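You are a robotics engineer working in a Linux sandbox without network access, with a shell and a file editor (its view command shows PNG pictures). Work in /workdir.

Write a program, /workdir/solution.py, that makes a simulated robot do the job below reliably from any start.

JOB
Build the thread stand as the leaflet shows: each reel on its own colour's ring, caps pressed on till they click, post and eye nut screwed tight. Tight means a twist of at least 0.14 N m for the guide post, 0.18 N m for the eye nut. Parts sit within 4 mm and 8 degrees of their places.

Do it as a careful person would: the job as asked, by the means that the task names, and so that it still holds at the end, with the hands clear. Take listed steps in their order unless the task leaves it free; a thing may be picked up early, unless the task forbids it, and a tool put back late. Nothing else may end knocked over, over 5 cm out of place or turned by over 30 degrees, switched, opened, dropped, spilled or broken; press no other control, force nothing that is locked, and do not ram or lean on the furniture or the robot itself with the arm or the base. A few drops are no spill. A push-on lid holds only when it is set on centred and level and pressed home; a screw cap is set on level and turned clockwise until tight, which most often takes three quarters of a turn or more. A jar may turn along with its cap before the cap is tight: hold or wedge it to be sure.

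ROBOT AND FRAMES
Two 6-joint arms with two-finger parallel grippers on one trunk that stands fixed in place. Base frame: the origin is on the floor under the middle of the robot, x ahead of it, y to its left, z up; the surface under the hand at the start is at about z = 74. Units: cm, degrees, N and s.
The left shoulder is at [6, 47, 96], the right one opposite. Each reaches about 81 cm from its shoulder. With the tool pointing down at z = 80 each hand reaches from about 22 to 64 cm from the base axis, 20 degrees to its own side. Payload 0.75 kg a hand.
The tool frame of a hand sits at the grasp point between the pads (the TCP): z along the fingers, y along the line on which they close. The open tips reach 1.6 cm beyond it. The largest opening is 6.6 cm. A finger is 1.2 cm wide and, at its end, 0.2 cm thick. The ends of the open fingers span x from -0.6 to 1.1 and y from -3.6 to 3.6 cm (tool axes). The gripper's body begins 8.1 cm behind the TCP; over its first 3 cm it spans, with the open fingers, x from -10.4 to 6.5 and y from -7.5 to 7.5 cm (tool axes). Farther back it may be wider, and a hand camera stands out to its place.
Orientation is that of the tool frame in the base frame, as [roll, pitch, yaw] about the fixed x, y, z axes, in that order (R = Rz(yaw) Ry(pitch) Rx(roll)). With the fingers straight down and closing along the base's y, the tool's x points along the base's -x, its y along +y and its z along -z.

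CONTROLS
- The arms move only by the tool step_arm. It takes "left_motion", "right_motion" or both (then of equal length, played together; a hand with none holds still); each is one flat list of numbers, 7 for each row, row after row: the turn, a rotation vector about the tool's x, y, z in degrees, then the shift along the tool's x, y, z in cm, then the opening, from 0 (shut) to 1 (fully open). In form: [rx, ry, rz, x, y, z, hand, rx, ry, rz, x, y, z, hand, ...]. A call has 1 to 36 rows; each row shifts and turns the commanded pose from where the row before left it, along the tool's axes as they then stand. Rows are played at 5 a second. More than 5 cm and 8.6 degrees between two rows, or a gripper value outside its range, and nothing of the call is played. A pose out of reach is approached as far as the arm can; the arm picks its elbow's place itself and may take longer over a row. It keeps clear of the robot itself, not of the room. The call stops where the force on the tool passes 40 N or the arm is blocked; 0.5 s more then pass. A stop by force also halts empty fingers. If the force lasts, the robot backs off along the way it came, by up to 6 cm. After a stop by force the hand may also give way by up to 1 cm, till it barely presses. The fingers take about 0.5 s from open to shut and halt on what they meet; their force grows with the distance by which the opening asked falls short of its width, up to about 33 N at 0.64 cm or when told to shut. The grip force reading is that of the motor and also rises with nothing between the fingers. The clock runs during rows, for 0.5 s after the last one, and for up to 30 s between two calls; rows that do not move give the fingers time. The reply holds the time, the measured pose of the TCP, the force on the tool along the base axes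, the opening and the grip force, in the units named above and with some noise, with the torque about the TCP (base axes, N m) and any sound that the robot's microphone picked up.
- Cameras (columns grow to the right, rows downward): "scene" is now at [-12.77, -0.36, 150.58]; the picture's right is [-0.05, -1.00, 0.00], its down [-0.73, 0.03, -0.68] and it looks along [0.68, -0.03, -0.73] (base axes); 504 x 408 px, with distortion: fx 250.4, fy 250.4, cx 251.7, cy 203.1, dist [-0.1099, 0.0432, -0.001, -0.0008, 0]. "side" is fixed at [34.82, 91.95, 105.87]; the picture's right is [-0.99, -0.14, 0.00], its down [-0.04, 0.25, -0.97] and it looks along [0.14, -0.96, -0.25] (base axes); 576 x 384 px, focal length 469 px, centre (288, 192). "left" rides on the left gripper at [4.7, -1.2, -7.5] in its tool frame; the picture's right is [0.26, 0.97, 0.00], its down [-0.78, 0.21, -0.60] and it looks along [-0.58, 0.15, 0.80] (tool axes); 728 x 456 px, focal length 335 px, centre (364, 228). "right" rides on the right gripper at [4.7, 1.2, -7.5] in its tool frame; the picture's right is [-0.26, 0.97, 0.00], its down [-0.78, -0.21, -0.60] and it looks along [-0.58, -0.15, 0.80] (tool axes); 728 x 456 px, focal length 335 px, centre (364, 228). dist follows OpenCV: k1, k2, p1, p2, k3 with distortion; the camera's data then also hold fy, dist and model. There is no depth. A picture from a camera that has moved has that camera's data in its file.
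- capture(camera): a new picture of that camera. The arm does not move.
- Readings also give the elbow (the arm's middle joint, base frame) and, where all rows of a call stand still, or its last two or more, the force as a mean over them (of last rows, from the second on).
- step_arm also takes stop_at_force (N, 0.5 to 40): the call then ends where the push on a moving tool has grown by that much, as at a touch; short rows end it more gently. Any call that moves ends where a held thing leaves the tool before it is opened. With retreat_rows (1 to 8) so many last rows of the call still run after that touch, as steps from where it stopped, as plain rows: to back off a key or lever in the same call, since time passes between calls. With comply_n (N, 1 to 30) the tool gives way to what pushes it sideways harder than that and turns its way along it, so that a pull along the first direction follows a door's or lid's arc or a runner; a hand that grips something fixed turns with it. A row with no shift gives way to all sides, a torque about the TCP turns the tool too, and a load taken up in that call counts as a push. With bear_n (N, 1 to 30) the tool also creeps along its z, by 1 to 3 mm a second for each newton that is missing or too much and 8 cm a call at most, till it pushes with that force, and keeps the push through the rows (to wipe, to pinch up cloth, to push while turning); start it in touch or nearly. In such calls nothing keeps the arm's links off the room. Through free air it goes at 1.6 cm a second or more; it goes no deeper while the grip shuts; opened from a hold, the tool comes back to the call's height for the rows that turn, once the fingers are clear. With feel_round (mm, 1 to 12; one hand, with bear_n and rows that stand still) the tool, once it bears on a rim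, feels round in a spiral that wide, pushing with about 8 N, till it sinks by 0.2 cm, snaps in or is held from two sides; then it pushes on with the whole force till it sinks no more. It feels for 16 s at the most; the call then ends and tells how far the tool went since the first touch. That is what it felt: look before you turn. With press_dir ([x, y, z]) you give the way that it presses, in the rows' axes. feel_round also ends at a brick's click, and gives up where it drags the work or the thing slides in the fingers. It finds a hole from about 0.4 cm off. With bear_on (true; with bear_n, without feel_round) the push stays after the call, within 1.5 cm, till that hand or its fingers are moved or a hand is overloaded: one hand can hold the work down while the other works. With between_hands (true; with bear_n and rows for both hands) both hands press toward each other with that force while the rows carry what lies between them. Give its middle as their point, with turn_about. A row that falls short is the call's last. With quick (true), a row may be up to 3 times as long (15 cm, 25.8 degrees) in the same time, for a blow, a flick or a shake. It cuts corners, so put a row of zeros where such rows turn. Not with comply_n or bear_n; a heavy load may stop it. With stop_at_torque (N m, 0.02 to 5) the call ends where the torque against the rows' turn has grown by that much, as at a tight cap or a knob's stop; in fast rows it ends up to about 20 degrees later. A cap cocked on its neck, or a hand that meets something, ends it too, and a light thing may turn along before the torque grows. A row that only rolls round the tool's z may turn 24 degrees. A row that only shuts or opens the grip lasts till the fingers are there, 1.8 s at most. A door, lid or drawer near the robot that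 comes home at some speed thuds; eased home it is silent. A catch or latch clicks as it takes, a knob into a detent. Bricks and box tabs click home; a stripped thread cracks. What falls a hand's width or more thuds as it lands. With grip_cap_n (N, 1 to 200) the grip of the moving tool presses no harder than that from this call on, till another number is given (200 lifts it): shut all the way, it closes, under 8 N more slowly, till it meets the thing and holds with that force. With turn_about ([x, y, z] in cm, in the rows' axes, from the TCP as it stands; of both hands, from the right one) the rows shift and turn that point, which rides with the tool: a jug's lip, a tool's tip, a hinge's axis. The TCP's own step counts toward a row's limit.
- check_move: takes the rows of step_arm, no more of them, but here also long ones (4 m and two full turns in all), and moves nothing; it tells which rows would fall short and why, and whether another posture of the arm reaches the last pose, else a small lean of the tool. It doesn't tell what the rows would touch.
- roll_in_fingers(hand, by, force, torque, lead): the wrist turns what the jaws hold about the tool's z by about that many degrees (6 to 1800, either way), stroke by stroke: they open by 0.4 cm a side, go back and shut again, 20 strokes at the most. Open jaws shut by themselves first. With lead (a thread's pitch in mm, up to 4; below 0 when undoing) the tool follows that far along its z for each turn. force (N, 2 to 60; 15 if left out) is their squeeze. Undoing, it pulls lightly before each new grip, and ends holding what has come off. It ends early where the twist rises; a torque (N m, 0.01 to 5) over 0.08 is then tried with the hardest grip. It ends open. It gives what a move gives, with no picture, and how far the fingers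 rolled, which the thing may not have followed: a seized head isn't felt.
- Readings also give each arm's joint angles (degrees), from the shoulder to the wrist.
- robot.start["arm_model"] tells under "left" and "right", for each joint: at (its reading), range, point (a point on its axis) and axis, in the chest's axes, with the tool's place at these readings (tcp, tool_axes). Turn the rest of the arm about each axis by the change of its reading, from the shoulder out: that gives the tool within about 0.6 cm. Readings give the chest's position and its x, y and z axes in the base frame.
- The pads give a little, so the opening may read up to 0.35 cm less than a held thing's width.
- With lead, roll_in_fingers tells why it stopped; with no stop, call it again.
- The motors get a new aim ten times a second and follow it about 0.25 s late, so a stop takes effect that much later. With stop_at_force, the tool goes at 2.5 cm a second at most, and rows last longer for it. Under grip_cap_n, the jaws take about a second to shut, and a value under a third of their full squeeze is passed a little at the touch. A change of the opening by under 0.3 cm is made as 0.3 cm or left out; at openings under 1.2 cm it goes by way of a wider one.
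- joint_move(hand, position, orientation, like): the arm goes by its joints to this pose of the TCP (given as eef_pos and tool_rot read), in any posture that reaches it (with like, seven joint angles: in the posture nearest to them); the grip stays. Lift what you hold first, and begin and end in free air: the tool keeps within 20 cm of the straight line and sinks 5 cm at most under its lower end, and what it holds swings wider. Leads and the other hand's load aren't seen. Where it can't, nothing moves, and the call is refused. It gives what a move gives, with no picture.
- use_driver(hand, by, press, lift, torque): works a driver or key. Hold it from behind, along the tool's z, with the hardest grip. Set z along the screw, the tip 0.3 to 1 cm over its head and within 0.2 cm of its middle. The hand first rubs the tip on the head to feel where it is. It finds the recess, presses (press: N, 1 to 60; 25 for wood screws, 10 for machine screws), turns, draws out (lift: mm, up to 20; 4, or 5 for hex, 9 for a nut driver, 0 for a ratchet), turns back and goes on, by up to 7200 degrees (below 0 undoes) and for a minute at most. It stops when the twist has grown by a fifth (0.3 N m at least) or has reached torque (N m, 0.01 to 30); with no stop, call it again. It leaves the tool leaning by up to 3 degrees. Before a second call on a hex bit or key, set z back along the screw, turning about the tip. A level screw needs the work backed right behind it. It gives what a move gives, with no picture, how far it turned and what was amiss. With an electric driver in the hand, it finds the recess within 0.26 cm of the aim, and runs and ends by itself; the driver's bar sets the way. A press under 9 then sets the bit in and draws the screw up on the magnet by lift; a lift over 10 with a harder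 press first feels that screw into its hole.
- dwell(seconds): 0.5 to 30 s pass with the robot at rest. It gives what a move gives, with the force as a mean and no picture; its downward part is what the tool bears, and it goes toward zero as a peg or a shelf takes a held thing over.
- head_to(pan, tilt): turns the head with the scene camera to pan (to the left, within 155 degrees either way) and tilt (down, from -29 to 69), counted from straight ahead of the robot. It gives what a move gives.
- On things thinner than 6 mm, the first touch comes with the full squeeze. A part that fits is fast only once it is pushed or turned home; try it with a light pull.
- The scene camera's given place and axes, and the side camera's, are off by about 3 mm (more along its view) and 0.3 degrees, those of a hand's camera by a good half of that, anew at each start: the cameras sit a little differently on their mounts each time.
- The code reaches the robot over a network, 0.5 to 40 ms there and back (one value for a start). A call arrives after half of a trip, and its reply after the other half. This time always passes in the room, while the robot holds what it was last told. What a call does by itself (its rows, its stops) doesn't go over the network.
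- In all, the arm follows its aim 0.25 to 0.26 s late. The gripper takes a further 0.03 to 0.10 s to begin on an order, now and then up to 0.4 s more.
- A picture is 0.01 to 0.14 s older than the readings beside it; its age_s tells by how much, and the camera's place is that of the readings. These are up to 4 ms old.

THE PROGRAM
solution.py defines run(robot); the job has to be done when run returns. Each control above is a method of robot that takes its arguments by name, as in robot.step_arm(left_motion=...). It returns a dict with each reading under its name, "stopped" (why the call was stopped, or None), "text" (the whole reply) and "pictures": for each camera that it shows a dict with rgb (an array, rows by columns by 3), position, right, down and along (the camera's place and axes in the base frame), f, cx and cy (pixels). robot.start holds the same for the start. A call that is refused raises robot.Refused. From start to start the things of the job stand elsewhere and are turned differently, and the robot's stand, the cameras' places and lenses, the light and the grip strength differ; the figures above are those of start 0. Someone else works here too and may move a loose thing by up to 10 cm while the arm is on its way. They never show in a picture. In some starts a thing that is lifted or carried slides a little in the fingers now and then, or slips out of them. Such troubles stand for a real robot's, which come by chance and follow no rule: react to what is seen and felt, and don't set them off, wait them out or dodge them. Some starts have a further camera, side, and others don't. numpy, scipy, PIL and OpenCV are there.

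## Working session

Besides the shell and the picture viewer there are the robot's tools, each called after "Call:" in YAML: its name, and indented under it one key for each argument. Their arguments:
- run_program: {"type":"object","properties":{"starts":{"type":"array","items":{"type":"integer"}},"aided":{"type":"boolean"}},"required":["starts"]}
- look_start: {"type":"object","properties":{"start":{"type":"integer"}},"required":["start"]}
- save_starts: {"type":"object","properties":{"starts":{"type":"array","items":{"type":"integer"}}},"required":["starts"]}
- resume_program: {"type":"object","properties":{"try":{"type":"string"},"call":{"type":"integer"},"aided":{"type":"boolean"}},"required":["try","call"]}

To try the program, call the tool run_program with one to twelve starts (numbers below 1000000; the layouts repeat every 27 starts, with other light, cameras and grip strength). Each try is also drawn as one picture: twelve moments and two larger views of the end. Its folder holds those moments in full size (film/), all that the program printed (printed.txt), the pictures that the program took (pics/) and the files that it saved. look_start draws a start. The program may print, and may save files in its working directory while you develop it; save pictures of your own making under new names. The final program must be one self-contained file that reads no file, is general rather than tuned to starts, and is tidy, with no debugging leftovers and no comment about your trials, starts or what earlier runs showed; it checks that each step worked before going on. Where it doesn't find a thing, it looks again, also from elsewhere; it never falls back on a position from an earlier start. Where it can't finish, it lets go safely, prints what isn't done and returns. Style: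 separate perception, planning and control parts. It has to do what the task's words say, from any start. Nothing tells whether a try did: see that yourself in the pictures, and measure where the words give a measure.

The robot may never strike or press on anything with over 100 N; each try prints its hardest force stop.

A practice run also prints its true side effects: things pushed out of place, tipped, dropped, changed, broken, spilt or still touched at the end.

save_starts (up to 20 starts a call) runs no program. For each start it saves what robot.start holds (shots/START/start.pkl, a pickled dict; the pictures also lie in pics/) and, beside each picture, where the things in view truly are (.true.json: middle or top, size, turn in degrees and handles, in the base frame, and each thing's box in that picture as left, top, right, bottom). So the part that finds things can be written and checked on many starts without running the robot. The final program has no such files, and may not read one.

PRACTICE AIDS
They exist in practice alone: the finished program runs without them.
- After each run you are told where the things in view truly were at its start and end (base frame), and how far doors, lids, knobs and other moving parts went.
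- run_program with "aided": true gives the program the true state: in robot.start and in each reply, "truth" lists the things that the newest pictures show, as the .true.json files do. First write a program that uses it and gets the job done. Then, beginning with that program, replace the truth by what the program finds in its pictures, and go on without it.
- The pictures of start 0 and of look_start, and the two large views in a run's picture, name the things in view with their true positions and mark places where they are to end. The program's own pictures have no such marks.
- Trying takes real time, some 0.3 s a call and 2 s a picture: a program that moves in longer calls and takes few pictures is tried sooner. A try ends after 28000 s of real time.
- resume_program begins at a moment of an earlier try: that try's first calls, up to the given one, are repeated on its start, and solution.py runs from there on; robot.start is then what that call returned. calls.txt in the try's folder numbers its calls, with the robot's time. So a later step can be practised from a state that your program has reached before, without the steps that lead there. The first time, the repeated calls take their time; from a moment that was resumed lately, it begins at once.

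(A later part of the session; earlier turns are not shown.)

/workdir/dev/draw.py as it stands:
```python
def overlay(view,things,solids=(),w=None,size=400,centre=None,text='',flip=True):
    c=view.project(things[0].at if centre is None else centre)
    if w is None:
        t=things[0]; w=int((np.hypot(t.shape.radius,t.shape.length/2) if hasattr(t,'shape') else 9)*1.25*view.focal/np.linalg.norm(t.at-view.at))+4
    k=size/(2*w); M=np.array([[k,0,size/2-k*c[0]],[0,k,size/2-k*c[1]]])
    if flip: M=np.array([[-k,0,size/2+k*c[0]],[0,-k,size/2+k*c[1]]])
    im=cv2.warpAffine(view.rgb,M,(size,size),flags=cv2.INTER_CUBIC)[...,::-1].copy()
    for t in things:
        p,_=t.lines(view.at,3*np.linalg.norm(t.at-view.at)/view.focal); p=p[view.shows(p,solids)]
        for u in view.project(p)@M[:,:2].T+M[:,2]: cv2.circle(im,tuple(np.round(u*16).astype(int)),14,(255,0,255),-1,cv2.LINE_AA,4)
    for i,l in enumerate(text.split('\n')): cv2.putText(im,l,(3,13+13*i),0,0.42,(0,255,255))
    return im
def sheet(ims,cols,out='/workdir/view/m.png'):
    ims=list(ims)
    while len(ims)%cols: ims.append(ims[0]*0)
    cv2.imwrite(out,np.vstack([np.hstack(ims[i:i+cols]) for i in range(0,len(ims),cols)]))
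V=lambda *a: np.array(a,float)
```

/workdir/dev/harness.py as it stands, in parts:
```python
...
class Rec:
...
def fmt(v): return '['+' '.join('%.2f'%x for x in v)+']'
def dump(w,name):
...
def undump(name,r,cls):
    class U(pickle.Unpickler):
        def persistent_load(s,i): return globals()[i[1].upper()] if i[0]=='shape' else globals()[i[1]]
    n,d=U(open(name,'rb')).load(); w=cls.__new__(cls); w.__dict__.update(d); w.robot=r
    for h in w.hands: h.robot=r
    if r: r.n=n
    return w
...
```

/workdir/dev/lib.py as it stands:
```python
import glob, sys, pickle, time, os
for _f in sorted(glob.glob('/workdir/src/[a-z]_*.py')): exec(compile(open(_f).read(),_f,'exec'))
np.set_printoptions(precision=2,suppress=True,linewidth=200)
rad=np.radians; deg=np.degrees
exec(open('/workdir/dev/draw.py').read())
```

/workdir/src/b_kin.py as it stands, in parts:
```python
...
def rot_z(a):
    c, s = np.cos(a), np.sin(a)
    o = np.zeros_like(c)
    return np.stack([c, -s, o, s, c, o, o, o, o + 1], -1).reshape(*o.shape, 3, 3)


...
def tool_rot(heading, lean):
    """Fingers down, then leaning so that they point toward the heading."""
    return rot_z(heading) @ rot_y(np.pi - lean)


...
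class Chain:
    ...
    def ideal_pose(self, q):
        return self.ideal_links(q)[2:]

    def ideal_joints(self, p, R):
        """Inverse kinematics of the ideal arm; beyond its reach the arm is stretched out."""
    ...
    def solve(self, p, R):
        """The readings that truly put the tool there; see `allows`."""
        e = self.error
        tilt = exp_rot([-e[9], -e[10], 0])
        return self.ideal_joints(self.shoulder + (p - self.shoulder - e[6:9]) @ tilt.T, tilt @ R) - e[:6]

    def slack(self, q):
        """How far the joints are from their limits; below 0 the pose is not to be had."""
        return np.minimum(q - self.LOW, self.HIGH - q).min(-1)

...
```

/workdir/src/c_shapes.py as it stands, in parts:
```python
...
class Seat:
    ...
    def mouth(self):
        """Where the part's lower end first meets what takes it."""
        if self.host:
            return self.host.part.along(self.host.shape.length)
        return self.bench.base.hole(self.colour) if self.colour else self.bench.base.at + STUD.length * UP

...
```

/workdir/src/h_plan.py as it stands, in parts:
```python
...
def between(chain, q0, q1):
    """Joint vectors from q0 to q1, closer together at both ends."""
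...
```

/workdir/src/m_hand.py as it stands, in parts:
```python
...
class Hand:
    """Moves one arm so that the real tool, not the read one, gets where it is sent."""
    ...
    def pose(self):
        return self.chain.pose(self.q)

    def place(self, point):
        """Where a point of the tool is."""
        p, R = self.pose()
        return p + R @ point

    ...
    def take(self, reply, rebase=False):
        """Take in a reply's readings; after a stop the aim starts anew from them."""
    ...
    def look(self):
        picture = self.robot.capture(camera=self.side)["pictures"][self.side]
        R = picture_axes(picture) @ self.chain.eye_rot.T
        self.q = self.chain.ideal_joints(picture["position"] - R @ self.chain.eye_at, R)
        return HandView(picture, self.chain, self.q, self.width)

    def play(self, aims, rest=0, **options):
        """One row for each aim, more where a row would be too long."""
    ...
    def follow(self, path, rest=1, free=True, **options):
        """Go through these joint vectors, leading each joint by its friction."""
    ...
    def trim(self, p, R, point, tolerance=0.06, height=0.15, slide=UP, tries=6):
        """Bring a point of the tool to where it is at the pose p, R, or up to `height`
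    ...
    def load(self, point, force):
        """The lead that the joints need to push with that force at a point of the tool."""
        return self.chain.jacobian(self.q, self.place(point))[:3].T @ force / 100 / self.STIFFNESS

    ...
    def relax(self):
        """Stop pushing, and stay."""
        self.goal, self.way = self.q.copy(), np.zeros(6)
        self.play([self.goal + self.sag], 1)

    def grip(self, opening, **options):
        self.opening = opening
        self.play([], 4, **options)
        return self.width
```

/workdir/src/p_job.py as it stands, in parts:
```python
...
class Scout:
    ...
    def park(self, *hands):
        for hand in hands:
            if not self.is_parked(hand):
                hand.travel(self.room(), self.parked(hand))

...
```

```bash
cd /workdir; cat runs/012_start18/printed.txt | cut -c1-260
```

```text
#52 t140 study [40.47 -34.35 76.10] 2 missing ['blue', 'silver', 'teal', 'cap']
      follow_up nut False [0.02 -0.04 -0.45]
      follow_up cap True [0.69 -0.32 -0.78]
#56 t155 study [54.37 -39.69 76.10] 2 missing ['blue', 'silver', 'teal', 'cap']
#60 t167 study [36.75 -17.83 76.10] 2 missing ['blue', 'silver', 'cap']
#64 t195 study [49.49 10.91 76.10] 2 missing ['blue', 'silver']
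#69 t211 study [37.13 38.58 76.10] 2 missing ['silver']
#74 t228 study [43.51 -5.70 76.10] 2 missing ['silver']
#78 t236 study [66.50 0.00 76.10] 2 missing ['silver']
#83 t250 study [66.50 15.00 76.10] 2 missing []
#83 t250 surveyed [('cap', [40.7, -35.0, 75.7], 0), ('disc', [56.3, -23.3, 75.5], 0), ('cap', [56.1, -41.2, 74.5], 28), ('nut', [53.4, -35.6, 76.4], 87), ('cap', [56.0, -41.1, 74.5], 0), ('green', [42.7, -23.8, 76.3], 90), ('teal', [36.4, -17.8, 76.4], 90), ('
#83 t250 haul [52.21 -2.37 78.30] ['[41.00 -2.37 78.30]', '[41.00 -6.00 78.30]']
    base [40.93 -5.86 78.30]
DUMP 114
#114 t304 take spindle left [56.22 26.65 79.33] [0.00 0.00 1.00] lean 17 pitch 18 hold [0.09 0.00 0.29]
      in hand moved [0.15 0.03 -0.06] 3.4 deg sup 0.71
    held [0.16 0.03 0.19] 14 w 1.29
      in hand moved [0.06 -0.01 -0.08] 0.8 deg sup 0.74
    #136 hover arc-miss r -0.02 t 0.01 h 0.38 shift [0.00 0.00]   peck r 0.08 t 0.02 z -0.05 F [-8.5 12.1  1.6]
    #146 hover arc-miss r 0.08 t -0.05 h 0.93 shift [0.00 0.00]   peck r 0.25 t -0.00 z 0.07 F [-9.4 11.3  3.2]
    #156 hover arc-miss r 0.26 t 0.01 h 0.89 shift [0.11 0.02]   peck r 0.56 t 0.11 z 0.10 F [-9.2 12.6  0.8]
    #166 hover arc-miss r -0.14 t -0.00 h 0.59 shift [-0.11 -0.02]   peck r -0.06 t -0.02 z -0.21 F [-7.9 10.3  1.6]
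     bear r -0.12 t -0.00 z -1.41 F [-1.5  2.   9.1]
    seen True [-0.08 0.04 0.12] 0.7
#179 t377 take spindle left [56.23 11.65 79.32] [0.00 0.00 1.00] lean 36 pitch 36 hold [1.08 0.00 2.11]
    held [1.07 0.03 2.06] 35 w 1.29
    #199 hover arc-miss r 0.22 t 0.06 h 1.04 shift [0.00 0.00]   peck r 0.61 t 0.08 z 0.02 F [-5.2  7.3  2.7]
      in hand moved [-0.03 0.01 0.07] 0.7 deg sup 0.75
    #209 hover arc-miss r 0.16 t 0.00 h 0.81 shift [0.00 0.00]   peck r 0.19 t 0.01 z -0.15 F [-8.  11.2  1.4]
    #215 hover arc-miss r 0.07 t -0.01 h 0.37 shift [0.11 0.01]   peck r 0.09 t -0.01 z 0.11 F [-8.8 10.8  1. ]
    #225 hover arc-miss r -0.05 t 0.06 h 0.49 shift [-0.11 -0.01]   peck r 0.03 t -0.02 z -0.17 F [-4.6  5.7  2.6]
      in hand moved [-0.03 0.01 0.07] 0.2 deg sup 0.74
    #234 hover arc-miss r 0.02 t 0.07 h 0.43 shift [-0.01 0.11]   peck r 0.05 t -0.01 z -0.46 F [-7.5  9.8  1.5]
     bear r -0.08 t 0.04 z -1.52 F [-1.8  2.8 13.3]
    seen True [-0.03 0.06 -0.03] 0.4
#245 t447 take green right [42.75 -23.84 76.30] [0.59 0.81 0.00] lean 42 pitch -132 hold [1.32 0.00 1.97]
      in hand moved [-0.07 0.02 -0.04] 0.5 deg sup 0.73
    held [1.33 0.02 1.92] -131 w 2.64
    #260 hover arc-miss r -0.09 t -0.10 h 0.24 shift [0.00 0.00]   peck r -0.33 t -0.18 z -0.70 F [-3.  -6.2  1.9]
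     bear r -0.25 t 0.02 z -6.82 F [ 6.6 12.4 -1.2]
    seen True [0.05 -0.17 -0.03] 0.1
#273 t491 take blue left [37.42 38.85 75.34] [0.94 0.35 0.00] lean 41 pitch 48 hold [1.32 0.00 1.97]
    held [1.37 0.01 1.95] 48 w 2.67
    #292 hover arc-miss r -0.06 t -0.02 h 0.20 shift [0.00 0.00]   peck r -0.15 t 0.05 z -0.46 F [-4.9 11.   1.1]
     bear r 0.12 t -0.03 z -3.65 F [-2.1  4.8  2.5]
    seen True [0.13 0.01 -0.11] 0.5
#302 t533 take cap right [40.67 -35.00 75.65] [0.00 0.00 1.00] lean 12 pitch 12 hold [0.38 0.00 1.26]
      in hand moved [-0.05 0.02 0.07] 0.9 deg sup 0.62
    held [0.26 0.02 1.43] 11 w 2.37
    #322 hover arc-miss r 0.00 t 0.00 h 0.27 shift [0.00 0.00]   peck r -0.23 t -0.14 z -0.74 F [-9.4 -9.7 -1. ]
   #328 step_arm None ['heard: snap']
     bear r -0.45 t -0.23 z -1.00 F [ 6.   7.9 15. ]
    seen True [-0.02 0.02 -0.11] 5.4
#332 t577 take cap right [55.95 -41.11 74.47] [0.00 0.00 1.00] lean 0 pitch 0 hold [0.35 0.00 1.27]
      in hand moved [-0.04 0.02 0.07] 1.5 deg sup 0.69
    held [0.30 0.02 1.42] 1 w 2.37
    #351 hover arc-miss r -0.23 t -0.09 h 0.73 shift [0.00 0.00]   peck r -0.30 t -0.07 z -0.58 F [-8.8 -8.2  0.7]
   #356 step_arm None ['heard: snap']
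     bear r -0.09 t -0.13 z -0.90 F [-4.6 -4.4 11.5]
    seen True [-0.08 -0.06 0.09] 2.8
#360 t614 take post right [56.24 -16.35 82.65] [0.00 0.00 1.00] lean 5 pitch 6 hold [0.76 0.00 4.98]
      in hand moved [-0.11 -0.04 0.14] 0.7 deg sup 0.59
    held [0.82 -0.04 5.44] 6 w 2.49
      in hand moved [0.12 0.04 -0.20] 0.6 deg sup 0.62
      in hand moved [-0.00 0.00 -0.01] 0.1 deg sup 0.53
    #382 hover arc-miss r -0.49 t 0.00 h 0.34 shift [0.00 0.00]   peck r -0.37 t -0.02 z 0.07 F [-3.6 -4.5  1.1]
    #387 hover arc-miss r 0.02 t -0.03 h 0.44 shift [0.00 0.00]   peck r 0.14 t 0.02 z 0.03 F [-1.1 -1.   2.5]
    #397 hover arc-miss r 0.11 t -0.05 h 0.32 shift [0.11 -0.02]   peck r -0.13 t 0.03 z -0.35 F [-4.7 -4.3 -0.1]
     bear r 0.03 t -0.02 z -0.48 F [-2.7 -5.4  1.5]
DUMP 400
      start [0.03 -0.00 -0.47] j6 2 lag 0.0 M [0.12, -0.34, -0.04] [-1.2 -0.9 -5.6] 2.49
      turn 40 [0.09 0.00 -0.49] j6 44 lag 0.9 M [-0.1, 0.01, 0.12] [-5.4 -7.8 -3.3] 2.49
      turn 80 [0.15 -0.05 -0.50] j6 86 lag 0.6 M [-0.24, 0.18, 0.13] [-4.6 -7.2 -2.3] 2.49
      turn 120 [0.02 -0.05 -0.51] j6 125 lag 0.5 M [0.0, -0.2, 0.15] [ -8.9 -11.9  -2.2] 2.49
      turn 160 [0.03 -0.08 -0.53] j6 163 lag 0.5 M [-0.15, -0.01, 0.11] [-6.4 -7.3 -1.1] 2.49
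      pull [-0.17 -0.24 -0.50] j6 163 lag -0.3 M [0.1, -0.3, -0.02] [-11.2 -13.9 -15.9] 2.49
      back [-0.05 -0.11 -0.52] j6 163 lag 0.4 M [-0.13, 0.17, 0.01] [10.7 11.8  1.4] 2.49
   #409 roll_in_fingers the arm has no room for the strokes ['fingers rolled: 3.0', 'strokes: 3', 'stopped: the arm has no room for the strokes']
      roll [-0.02 -0.38 -0.37] j6 175 lag 0.0 M [0.07, 0.0, 0.06] [-6.5 -6.3  0.1] 2.46
      follow_up post True [-0.05 -0.13 0.40]
    seen True [-0.05 -0.13 0.40] 0.1
#413 t700 take disc right [56.25 -23.34 75.48] [0.00 0.00 1.00] lean 0 pitch 0 hold [0.35 0.00 1.25]
      in hand moved [-0.01 0.02 -0.10] 0.8 deg sup 0.66
    held [0.33 0.02 1.12] 1 w 3.48
    #433 hover arc-miss r 0.03 t -0.02 h 0.31 shift [0.00 0.00]   peck r -0.15 t -0.05 z -0.59 F [-6.8 -8.8 -2.2]
     bear r -0.13 t -0.03 z -1.28 F [-7.9 -8.9  4.7]
    seen True [-0.01 -0.12 0.32] 0.4
#441 t738 take nut right [53.41 -35.63 76.37] [0.96 -0.27 0.05] lean 34 pitch 54 hold [-0.14 0.00 0.75]
      in hand moved [0.02 -0.03 0.37] 4.2 deg sup 0.66
    held [-0.06 -0.03 0.84] 50 w 2.37
#453 set_down [49.75 -29.86 76.65] [0.00 0.00 1.00] lean 50
      in hand moved [0.17 0.04 -0.54] 1.3 deg sup 0.59
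      follow_up nut False [-0.25 0.18 -0.12]
      follow_up nut True [0.40 -0.09 -1.15]
#465 t780 study [52.23 -28.01 78.30] 2 missing []
    left [52.63 -28.09 77.15] [0.00 0.00 1.00]
#465 t780 take nut right [52.63 -28.09 77.15] [0.00 0.00 1.00] lean 0 pitch 0 hold [0.35 0.00 0.30]
      follow_up nut False [-0.00 0.00 -0.20]
      follow_up nut True [-0.17 -0.11 -0.72]
#473 t795 study [52.63 -28.09 77.15] 2 missing []
TROUBLE the nut wasn't where it had been
#473 t795 take nut right [52.49 -28.29 76.40] [0.00 0.00 1.00] lean 0 pitch 0 hold [0.35 0.00 0.50]
      follow_up nut True [0.40 0.22 -0.97]
TROUBLE the nut lies otherwise than planned for
TROUBLE no hand can get at the nut
TROUBLE no hand can get at the nut
t 801.8
```

View /workdir/runs/012_start18/sheet1.jpg

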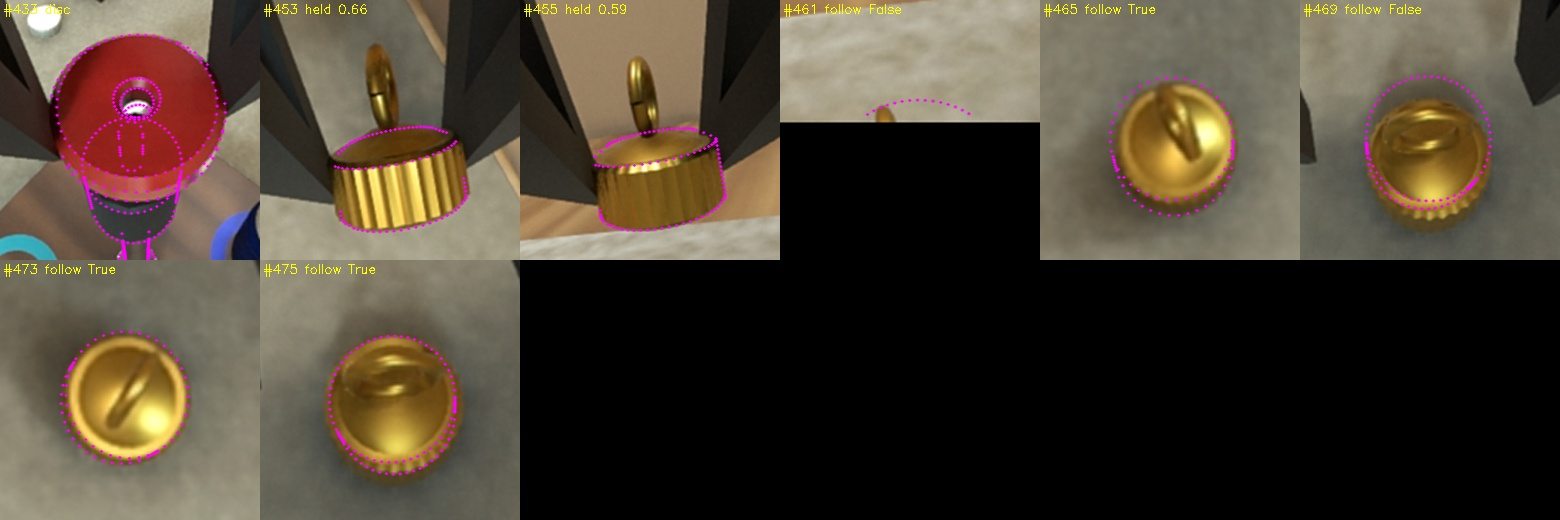

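View /workdir/runs/012_start18/film.png

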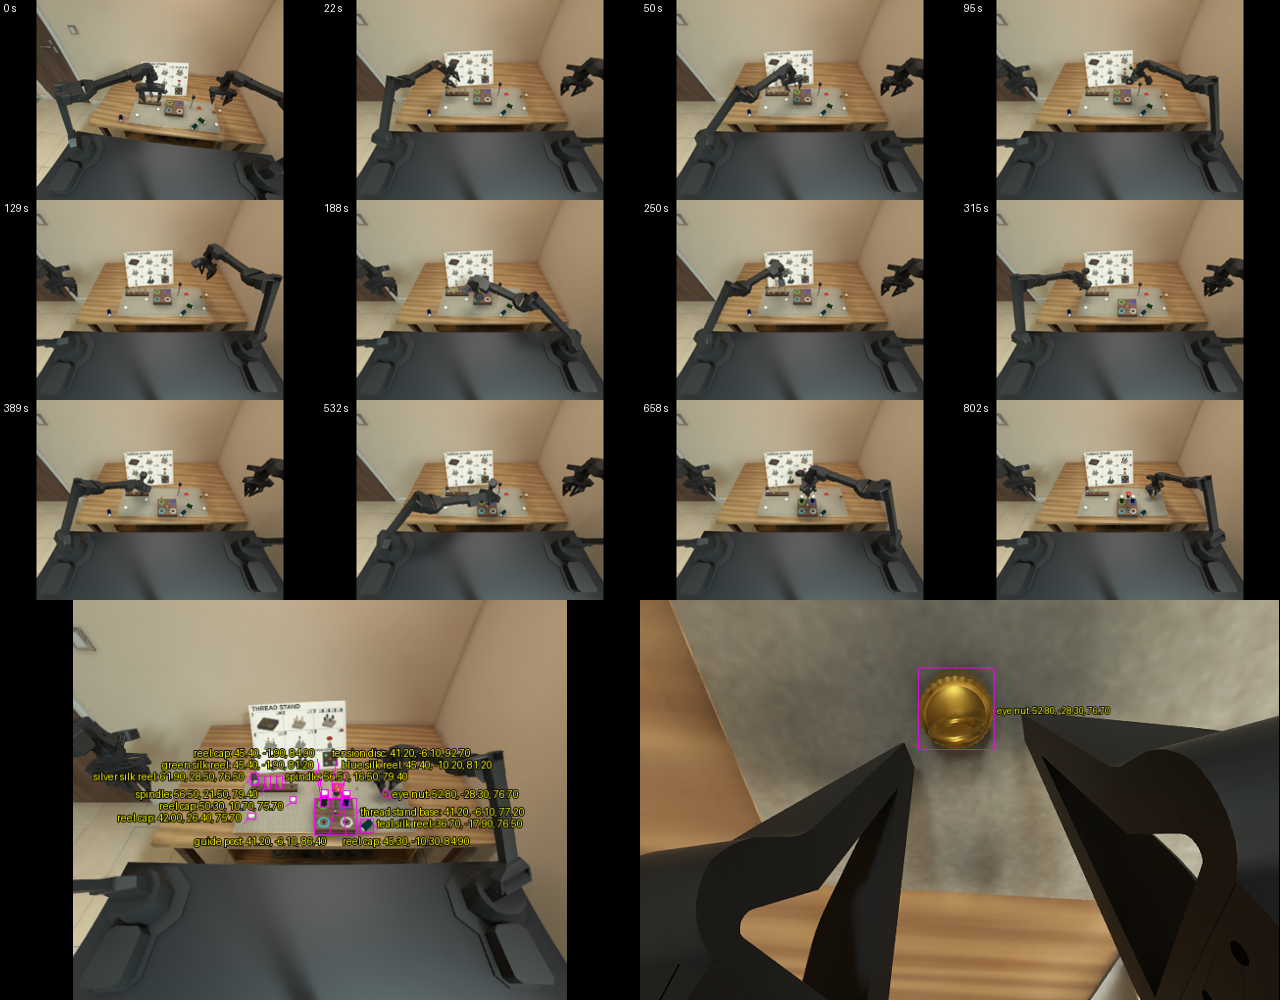

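```bash
cd /workdir; cp solution.py dev/run012.py; cat > solution.py <<'EOF'
exec(open('/workdir/dev/harness.py').read())
def trim_exp(r):
    rng=np.random.default_rng(int(abs(r.start['left_eef_pos'][0])*1000)); LOG=[]
    hands=[Hand(r,s) for s in SIDES]; park=lambda h:h.chain.ideal_joints(h.chain.shoulder*[1,1.08,1]+[25,0,8],tool_rot(0.,0.))
    for h in hands: h.follow(between(h.chain,h.goal,park(h)))
    for h in hands:
        sg=1 if h.side=='left' else -1
        for k in range(5):
            while True:
                p=V(rng.uniform(34,46),sg*rng.uniform(-10,35),rng.uniform(96,100)); hd=math.atan2(*(p-h.chain.shoulder)[1::-1])+rng.uniform(-.6,.6)
                q=h.chain.ideal_joints(p,tool_rot(hd,rad(rng.choice([0,0,15,30,45]))))
                if h.chain.slack(q)>0.1: break
            h.follow(between(h.chain,h.goal,q))
            for run_up,rows in ((0.25,1),(0.5,1),(0.5,3),(0.9,2)):
                g=h.chain.ideal_joints(p+rng.normal(0,.15,3),h.chain.ideal_pose(q)[1]); way=np.ones(6); out=[]
                for it in range(4):
                    a=g+h.sag+h.FRICTION*way; b=g+h.sag-way*(h.FRICTION+rad(run_up))
                    h.play([b,b]+list(np.linspace(b,a,rows+1)[1:]),1); h.goal=g
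                    e=h.place(V(0,0,3))-(lambda p,R:p+R@V(0,0,3))(*h.chain.pose(g)); LOG.append((h.side,k,run_up,rows,it,g,h.q.copy(),h.sag.copy(),e))
                    h.sag+=g-h.q
        h.follow(between(h.chain,h.goal,park(h)))
    pickle.dump(LOG,open('trim.pkl','wb')); print('t',r.time)
def screw_exp(r):
    w=undump('/workdir/runs/012_start18/screw_post.pkl',r,Builder); hand=w.hands[1]; seat=w.bench.steps[3][0]; m=seat.mouth()
    tip=hand.held.at-POST.length/2*hand.held.axis
    def st(t):
        T={x['name']:x for x in r.truth or []}
        print(' ',r.n,t,fmt(hand.pose()[0]-m),'j6 %.1f'%deg(hand.q[5]),'lag %.2f'%deg(hand.aim[5]-hand.q[5]),'M',hand.reply['right_moment'],hand.force,hand.width)
    def truth():
        hand.look(); print('   ',[(x['name'],x['centre'],x.get('yaw')) for x in r.truth if 'post' in x['name'] or 'base' in x['name']])
    hand.relax(); at=hand.place(tip); R=hand.pose()[1]
    path=[hand.chain.solve(at-0.25*UP-rot_z(-a)@R@tip,rot_z(-a)@R) for a in rad(np.arange(8,153,8))]
    hand.follow(path,free=False); st('turned'); hand.relax(); foot=hand.place(tip); hand.held=None; hand.grip(4.0)
    def over(j6,x=0.15):
        hd=math.atan2(*(m-hand.chain.shoulder)[1::-1]); R=tool_rot(hd-rad(j6),0.)
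        return foot+11.6*UP-R@V(x,0,1.5),R
    path=[hand.chain.solve(*over(a)) for a in np.arange(150,-1,-8)]; hand.follow(path); hand.trim(*over(0),V(.15,0,1.5)); st('vertical'); truth()
    for i in range(3):
        t=r.time; rep=r.roll_in_fingers(hand='right',by=1200,force=15,torque=0.22,lead=1.25); hand.take(rep,True); hand.opening=hand.width; st('roll %.0fs'%(r.time-t)); truth()
        if rep['stopped']: break
    hand.grip(4.0); foot[2]=m[2]-1.1; hand.follow(between(hand.chain,hand.q,hand.chain.solve(*over(0)))); hand.trim(*over(0),V(.15,0,1.5)); hand.grip(0); st('gripped')
    for i in range(8):
        a=hand.aim.copy(); a[5]+=rad(0.5); hand.play([a],3); st('step')
        if deg(hand.aim[5]-hand.q[5])>2.2: break
    hand.relax(); hand.grip(4.0); truth()
def run(robot):
    r=Rec(robot)
    try: (screw_exp if robot.start['time']>1 else trim_exp)(r)
    except Exception: traceback.print_exc(file=sys.stdout)
EOF
```

```text
(no output)
```

Call:
run_program:
  starts: [0,4,18]
  aided: true

```text
start 0: the program ran to its end; ended at 286 s after 174 calls; force stops 0; side effects: none; picture: runs/013_start0/film.png
truly, at the start (base frame, cm): thread stand base middle [47.5, 2.5, 77.2], turned -90.0 degrees; spindle middle [51.5, 31.5, 79.4], turned -90.0 degrees; teal silk reel middle [40.9, -11.1, 76.5], turned -2.0 degrees; spindle middle [51.5, 26.5, 79.4], turned -90.0 degrees; silver silk reel middle [55.5, 31.4, 76.5], turned -2.0 degrees; spindle middle [51.5, 21.5, 79.4], turned -90.0 degrees; blue silk reel middle [38.4, 36.9, 76.5], turned 69.0 degrees; spindle middle [51.5, 16.5, 79.4], turned -90.0 degrees; green silk reel middle [31.0, -12.7, 76.5], turned -3.0 degrees; tension disc middle [55.4, -21.7, 75.5], turned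 -169.0 degrees; reel cap middle [46.6, 24.1, 75.7], turned 33.0 degrees; reel cap middle [38.1, 41.8, 74.6], turned -128.0 degrees; reel cap middle [57.9, -26.7, 75.7], turned 164.0 degrees; reel cap middle [46.2, -25.9, 75.7], turned 78.0 degrees; guide post middle [51.5, -11.5, 82.7], turned -90.0 degrees; eye nut middle [51.9, -31.7, 76.4], turned -133.0 degrees
truly, at the end (base frame, cm): thread stand base middle [47.5, 2.5, 77.2], turned -90.0 degrees; spindle middle [51.5, 31.5, 79.4], turned -90.0 degrees; teal silk reel middle [40.9, -11.1, 76.5], turned -2.0 degrees; spindle middle [51.5, 26.5, 79.4], turned -90.0 degrees; silver silk reel middle [55.5, 31.4, 76.5], turned -2.0 degrees; spindle middle [51.5, 21.5, 79.4], turned -90.0 degrees; blue silk reel middle [38.4, 36.9, 76.5], turned 69.0 degrees; spindle middle [51.5, 16.5, 79.4], turned -90.0 degrees; green silk reel middle [31.0, -12.7, 76.5], turned -3.0 degrees; tension disc middle [55.4, -21.7, 75.5], turned -169.0 degrees; reel cap middle [46.6, 24.1, 75.7], turned 33.0 degrees; reel cap middle [38.1, 41.8, 74.6], turned -128.0 degrees; reel cap middle [57.9, -26.7, 75.7], turned 164.0 degrees; reel cap middle [46.2, -25.9, 75.7], turned 78.0 degrees; guide post middle [51.5, -11.5, 82.7], turned -90.0 degrees; eye nut middle [51.9, -31.7, 76.4], turned -133.0 degrees
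t 285.7

start 4: the program ran to its end; ended at 284 s after 174 calls; force stops 0; side effects: none; picture: runs/013_start4/film.png
truly, at the start (base frame, cm): thread stand base middle [49.2, -4.0, 77.2], turned 5.0 degrees; spindle middle [51.5, 21.5, 79.4], turned -90.0 degrees; teal silk reel middle [41.2, -17.9, 76.5], turned 5.0 degrees; spindle middle [51.5, 16.5, 79.4], turned -90.0 degrees; silver silk reel middle [31.0, 16.9, 76.5], turned 4.0 degrees; spindle middle [51.5, 11.5, 79.4], turned -90.0 degrees; blue silk reel middle [42.6, 30.7, 75.4], turned -150.0 degrees; spindle middle [51.5, 6.5, 79.4], turned -90.0 degrees; green silk reel middle [41.2, -37.2, 76.5], turned 4.0 degrees; tension disc middle [57.3, -32.2, 75.5], turned -68.0 degrees; reel cap middle [33.0, 5.5, 75.7], turned -89.0 degrees; reel cap middle [32.3, 22.0, 75.7], turned 61.0 degrees; reel cap middle [28.6, -20.6, 75.1], turned 79.0 degrees; reel cap middle [47.2, -37.0, 75.7], turned -113.0 degrees; guide post middle [51.5, -21.5, 82.7], turned -90.0 degrees; eye nut middle [51.7, -40.5, 76.4], turned 155.0 degrees
truly, at the end (base frame, cm): thread stand base middle [49.2, -4.0, 77.2], turned 5.0 degrees; spindle middle [51.5, 21.5, 79.4], turned -90.0 degrees; teal silk reel middle [41.2, -17.9, 76.5], turned 5.0 degrees; spindle middle [51.5, 16.5, 79.4], turned -90.0 degrees; silver silk reel middle [31.0, 16.9, 76.5], turned 4.0 degrees; spindle middle [51.5, 11.5, 79.4], turned -90.0 degrees; blue silk reel middle [42.6, 30.7, 75.4], turned -150.0 degrees; spindle middle [51.5, 6.5, 79.4], turned -90.0 degrees; green silk reel middle [41.2, -37.2, 76.5], turned 4.0 degrees; tension disc middle [57.3, -32.2, 75.5], turned -68.0 degrees; reel cap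 middle [33.0, 5.5, 75.7], turned -89.0 degrees; reel cap middle [32.3, 22.0, 75.7], turned 61.0 degrees; reel cap middle [28.6, -20.6, 75.1], turned 79.0 degrees; reel cap middle [47.2, -37.0, 75.7], turned -113.0 degrees; guide post middle [51.5, -21.5, 82.7], turned -90.0 degrees; eye nut middle [51.7, -40.5, 76.4], turned 155.0 degrees
t 284.4

start 18: the program ran to its end; ended at 283 s after 174 calls; force stops 0; side effects: none; picture: runs/013_start18/film.png
truly, at the start (base frame, cm): thread stand base middle [52.5, -2.5, 77.2], turned -90.0 degrees; spindle middle [56.5, 26.5, 79.4], turned -90.0 degrees; teal silk reel middle [36.7, -17.9, 76.5], turned -2.0 degrees; spindle middle [56.5, 21.5, 79.4], turned -90.0 degrees; silver silk reel middle [61.9, 28.5, 76.5], turned -3.0 degrees; spindle middle [56.5, 16.5, 79.4], turned -90.0 degrees; blue silk reel middle [37.8, 38.7, 75.4], turned -70.0 degrees; spindle middle [56.5, 11.5, 79.4], turned -90.0 degrees; green silk reel middle [43.0, -23.9, 76.5], turned -3.0 degrees; tension disc middle [56.5, -23.5, 75.5], turned -90.0 degrees; reel cap middle [50.3, 10.7, 75.7], turned -173.0 degrees; reel cap middle [42.0, 26.4, 75.7], turned -40.0 degrees; reel cap middle [41.0, -35.1, 75.7], turned 16.0 degrees; reel cap middle [56.2, -41.2, 74.6], turned 85.0 degrees; guide post middle [56.5, -16.5, 82.7], turned -90.0 degrees; eye nut middle [53.7, -35.8, 76.4], turned -5.0 degrees
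truly, at the end (base frame, cm): thread stand base middle [52.5, -2.5, 77.2], turned -90.0 degrees; spindle middle [56.5, 26.5, 79.4], turned -90.0 degrees; teal silk reel middle [36.7, -17.9, 76.5], turned -2.0 degrees; spindle middle [56.5, 21.5, 79.4], turned -90.0 degrees; silver silk reel middle [61.9, 28.5, 76.5], turned -3.0 degrees; spindle middle [56.5, 16.5, 79.4], turned -90.0 degrees; blue silk reel middle [37.8, 38.7, 75.4], turned -70.0 degrees; spindle middle [56.5, 11.5, 79.4], turned -90.0 degrees; green silk reel middle [43.0, -23.9, 76.5], turned -3.0 degrees; tension disc middle [56.5, -23.5, 75.5], turned -90.0 degrees; reel cap middle [50.3, 10.7, 75.7], turned -173.0 degrees; reel cap middle [42.0, 26.4, 75.7], turned -40.0 degrees; reel cap middle [41.0, -35.1, 75.7], turned 16.0 degrees; reel cap middle [56.2, -41.2, 74.6], turned 85.0 degrees; guide post middle [56.5, -16.5, 82.7], turned -90.0 degrees; eye nut middle [53.7, -35.8, 76.4], turned -5.0 degrees
t 283.4
```

Call:
resume_program:
  try: "012_start18"
  call: 400
  aided: true

```text
start 18: the program ran to its end; ended at 742 s after 35 calls; force stops 0; side effects: none; picture: runs/014_start18/film.png
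truly, at the start (base frame, cm): thread stand base middle [52.5, -2.5, 77.2], turned -90.0 degrees; spindle middle [56.5, 26.5, 79.4], turned -90.0 degrees; teal silk reel middle [36.7, -17.9, 76.5], turned -2.0 degrees; spindle middle [56.5, 21.5, 79.4], turned -90.0 degrees; silver silk reel middle [61.9, 28.5, 76.5], turned -3.0 degrees; spindle middle [56.5, 16.5, 79.4], turned -90.0 degrees; blue silk reel middle [37.8, 38.7, 75.4], turned -70.0 degrees; spindle middle [56.5, 11.5, 79.4], turned -90.0 degrees; green silk reel middle [43.0, -23.9, 76.5], turned -3.0 degrees; tension disc middle [56.5, -23.5, 75.5], turned -90.0 degrees; reel cap middle [50.3, 10.7, 75.7], turned -173.0 degrees; reel cap middle [42.0, 26.4, 75.7], turned -40.0 degrees; reel cap middle [41.0, -35.1, 75.7], turned 16.0 degrees; reel cap middle [56.2, -41.2, 74.6], turned 85.0 degrees; guide post middle [56.5, -16.5, 82.7], turned -90.0 degrees; eye nut middle [53.7, -35.8, 76.4], turned -5.0 degrees
truly, at the end (base frame, cm): thread stand base middle [41.3, -6.0, 77.2], turned -90.0 degrees; spindle middle [45.5, -1.9, 81.0], turned -125.0 degrees; teal silk reel middle [36.7, -17.9, 76.5], turned -175.0 degrees; spindle middle [56.5, 21.5, 79.4], turned -90.0 degrees; silver silk reel middle [61.9, 28.5, 76.5], turned -175.0 degrees; spindle middle [56.5, 16.5, 79.4], turned -90.0 degrees; blue silk reel middle [45.4, -10.2, 81.2], turned -90.0 degrees; spindle middle [45.4, -10.3, 81.0], turned -136.0 degrees; green silk reel middle [45.4, -1.9, 81.2], turned 160.0 degrees; tension disc middle [56.5, -23.5, 75.5], turned -90.0 degrees; reel cap middle [50.3, 10.7, 75.7], turned -173.0 degrees; reel cap middle [42.0, 26.4, 75.7], turned -40.0 degrees; reel cap middle [45.5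, -1.9, 84.9], turned 81.0 degrees; reel cap middle [45.4, -10.3, 84.9], turned 112.0 degrees; guide post middle [41.3, -6.0, 86.3], turned -51.0 degrees; eye nut middle [53.8, -35.6, 76.4], turned 73.0 degrees
  402 turned [-0.04 -0.26 12.36] j6 155.8 lag 0.21 M [-0.15, 0.1, 0.1] [-2.4 -4.2  1. ] 2.49
  411 vertical [0.00 -0.01 12.57] j6 -0.2 lag -0.43 M [0.09, 0.02, -0.07] [0.9 1.4 0.3] 3.99
    [('thread stand base', [41.3, -6.0, 77.2], -90.0), ('guide post', [41.3, -6.0, 86.4], 135.0)]
   #413 roll_in_fingers the arm has no room for the strokes ['fingers rolled: 184.0', 'strokes: 5', 'stopped: the arm has no room for the strokes']
  413 roll 31s [0.05 -0.02 12.61] j6 175.2 lag 0.00 M [-0.13, -0.21, -0.03] [-0.2 -0.4  0.2] 2.49
    [('thread stand base', [41.2, -6.0, 77.2], -90.0), ('guide post', [41.3, -6.0, 86.3], -48.0)]
  424 gripped [0.04 -0.03 11.91] j6 -0.3 lag -1.22 M [0.23, -0.16, -0.02] [-0.63 -0.04 -2.47] 2.46
  425 step [0.05 -0.03 11.90] j6 -0.4 lag -0.71 M [-0.01, 0.18, 0.1] [ 3.1   4.15 -0.09] 2.46
  426 step [0.05 -0.03 11.90] j6 0.2 lag -0.72 M [0.07, 0.17, 0.12] [2.96 4.18 0.28] 2.46
  427 step [0.05 -0.04 11.90] j6 0.7 lag -0.72 M [0.07, 0.15, 0.13] [ 3.11  3.98 -0.02] 2.46
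  428 step [0.05 -0.04 11.90] j6 1.2 lag -0.72 M [0.08, 0.16, 0.12] [2.74 4.12 0.04] 2.46
  429 step [0.05 -0.04 11.90] j6 1.6 lag -0.63 M [0.05, 0.16, 0.14] [2.95 3.86 0.36] 2.46
  430 step [0.05 -0.04 11.90] j6 2.1 lag -0.64 M [0.05, 0.16, 0.09] [3.1  3.96 0.03] 2.46
  431 step [0.05 -0.04 11.90] j6 2.6 lag -0.65 M [-0.03, 0.21, 0.14] [6.44 8.71 0.22] 2.46
  432 step [0.05 -0.04 11.90] j6 2.9 lag -0.46 M [0.01, 0.16, 0.12] [6.97 8.67 0.27] 2.46
    [('thread stand base', [41.3, -6.0, 77.2], -90.0), ('guide post', [41.3, -6.0, 86.3], -51.0)]
```

```bash
cd /workdir; cat > dev/t9.py <<'EOF'
exec(open('/workdir/dev/lib.py').read())
L=sum([pickle.load(open(f,'rb')) for f in glob.glob('/workdir/runs/013_*/trim.pkl')],[])
for v in ((0.25,1),(0.5,1),(0.5,3),(0.9,2)):
    for it in range(4):
        S=[l for l in L if (l[2],l[3])==v and l[4]==it]; e=np.array([l[8] for l in S])*10; dq=deg(np.array([l[6]-l[5] for l in S]))
        xy=np.hypot(e[:,0],e[:,1]); print(v,it,'xy mm p50 %.2f p90 %.2f max %.2f | z p50 %.2f max %.2f'%(*np.percentile(xy,[50,90,100]),*np.percentile(abs(e[:,2]),[50,100])),'joint rms',np.sqrt((dq**2).mean(0)))
EOF
python dev/t9.py
```

```text
(0.25, 1) 0 xy mm p50 1.88 p90 3.30 max 3.55 | z p50 1.53 max 9.50 joint rms [0.16 0.28 0.36 0.38 0.3  0.38]
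(0.25, 1) 1 xy mm p50 1.19 p90 2.10 max 3.20 | z p50 1.16 max 3.35 joint rms [0.13 0.29 0.42 0.21 0.34 0.25]
(0.25, 1) 2 xy mm p50 0.94 p90 1.96 max 3.43 | z p50 1.01 max 4.33 joint rms [0.17 0.21 0.38 0.3  0.31 0.33]
(0.25, 1) 3 xy mm p50 0.99 p90 1.96 max 2.28 | z p50 0.47 max 3.82 joint rms [0.11 0.17 0.32 0.32 0.3  0.37]
(0.5, 1) 0 xy mm p50 1.09 p90 2.12 max 2.50 | z p50 0.63 max 2.28 joint rms [0.13 0.19 0.32 0.2  0.29 0.3 ]
(0.5, 1) 1 xy mm p50 1.16 p90 1.93 max 4.09 | z p50 0.75 max 2.70 joint rms [0.18 0.16 0.26 0.34 0.28 0.43]
(0.5, 1) 2 xy mm p50 1.33 p90 1.94 max 2.90 | z p50 0.48 max 3.12 joint rms [0.18 0.19 0.32 0.32 0.3  0.41]
(0.5, 1) 3 xy mm p50 1.09 p90 2.47 max 2.78 | z p50 0.82 max 5.33 joint rms [0.15 0.16 0.39 0.32 0.26 0.37]
(0.5, 3) 0 xy mm p50 1.26 p90 2.32 max 2.64 | z p50 0.85 max 6.11 joint rms [0.18 0.2  0.34 0.35 0.22 0.38]
(0.5, 3) 1 xy mm p50 1.31 p90 2.01 max 2.38 | z p50 0.72 max 3.20 joint rms [0.18 0.17 0.22 0.32 0.24 0.43]
(0.5, 3) 2 xy mm p50 0.81 p90 1.62 max 1.66 | z p50 0.60 max 3.16 joint rms [0.18 0.16 0.16 0.4  0.2  0.47]
(0.5, 3) 3 xy mm p50 1.05 p90 1.74 max 2.12 | z p50 0.77 max 4.18 joint rms [0.14 0.18 0.31 0.32 0.24 0.44]
(0.9, 2) 0 xy mm p50 1.29 p90 2.23 max 3.87 | z p50 0.66 max 2.82 joint rms [0.26 0.18 0.3  0.31 0.29 0.45]
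(0.9, 2) 1 xy mm p50 1.29 p90 2.28 max 3.52 | z p50 0.57 max 3.14 joint rms [0.2  0.21 0.37 0.33 0.24 0.42]
(0.9, 2) 2 xy mm p50 0.97 p90 2.02 max 4.36 | z p50 0.48 max 3.43 joint rms [0.15 0.15 0.22 0.24 0.21 0.27]
(0.9, 2) 3 xy mm p50 1.04 p90 1.85 max 2.35 | z p50 0.90 max 4.20 joint rms [0.17 0.21 0.26 0.26 0.2  0.28]
```

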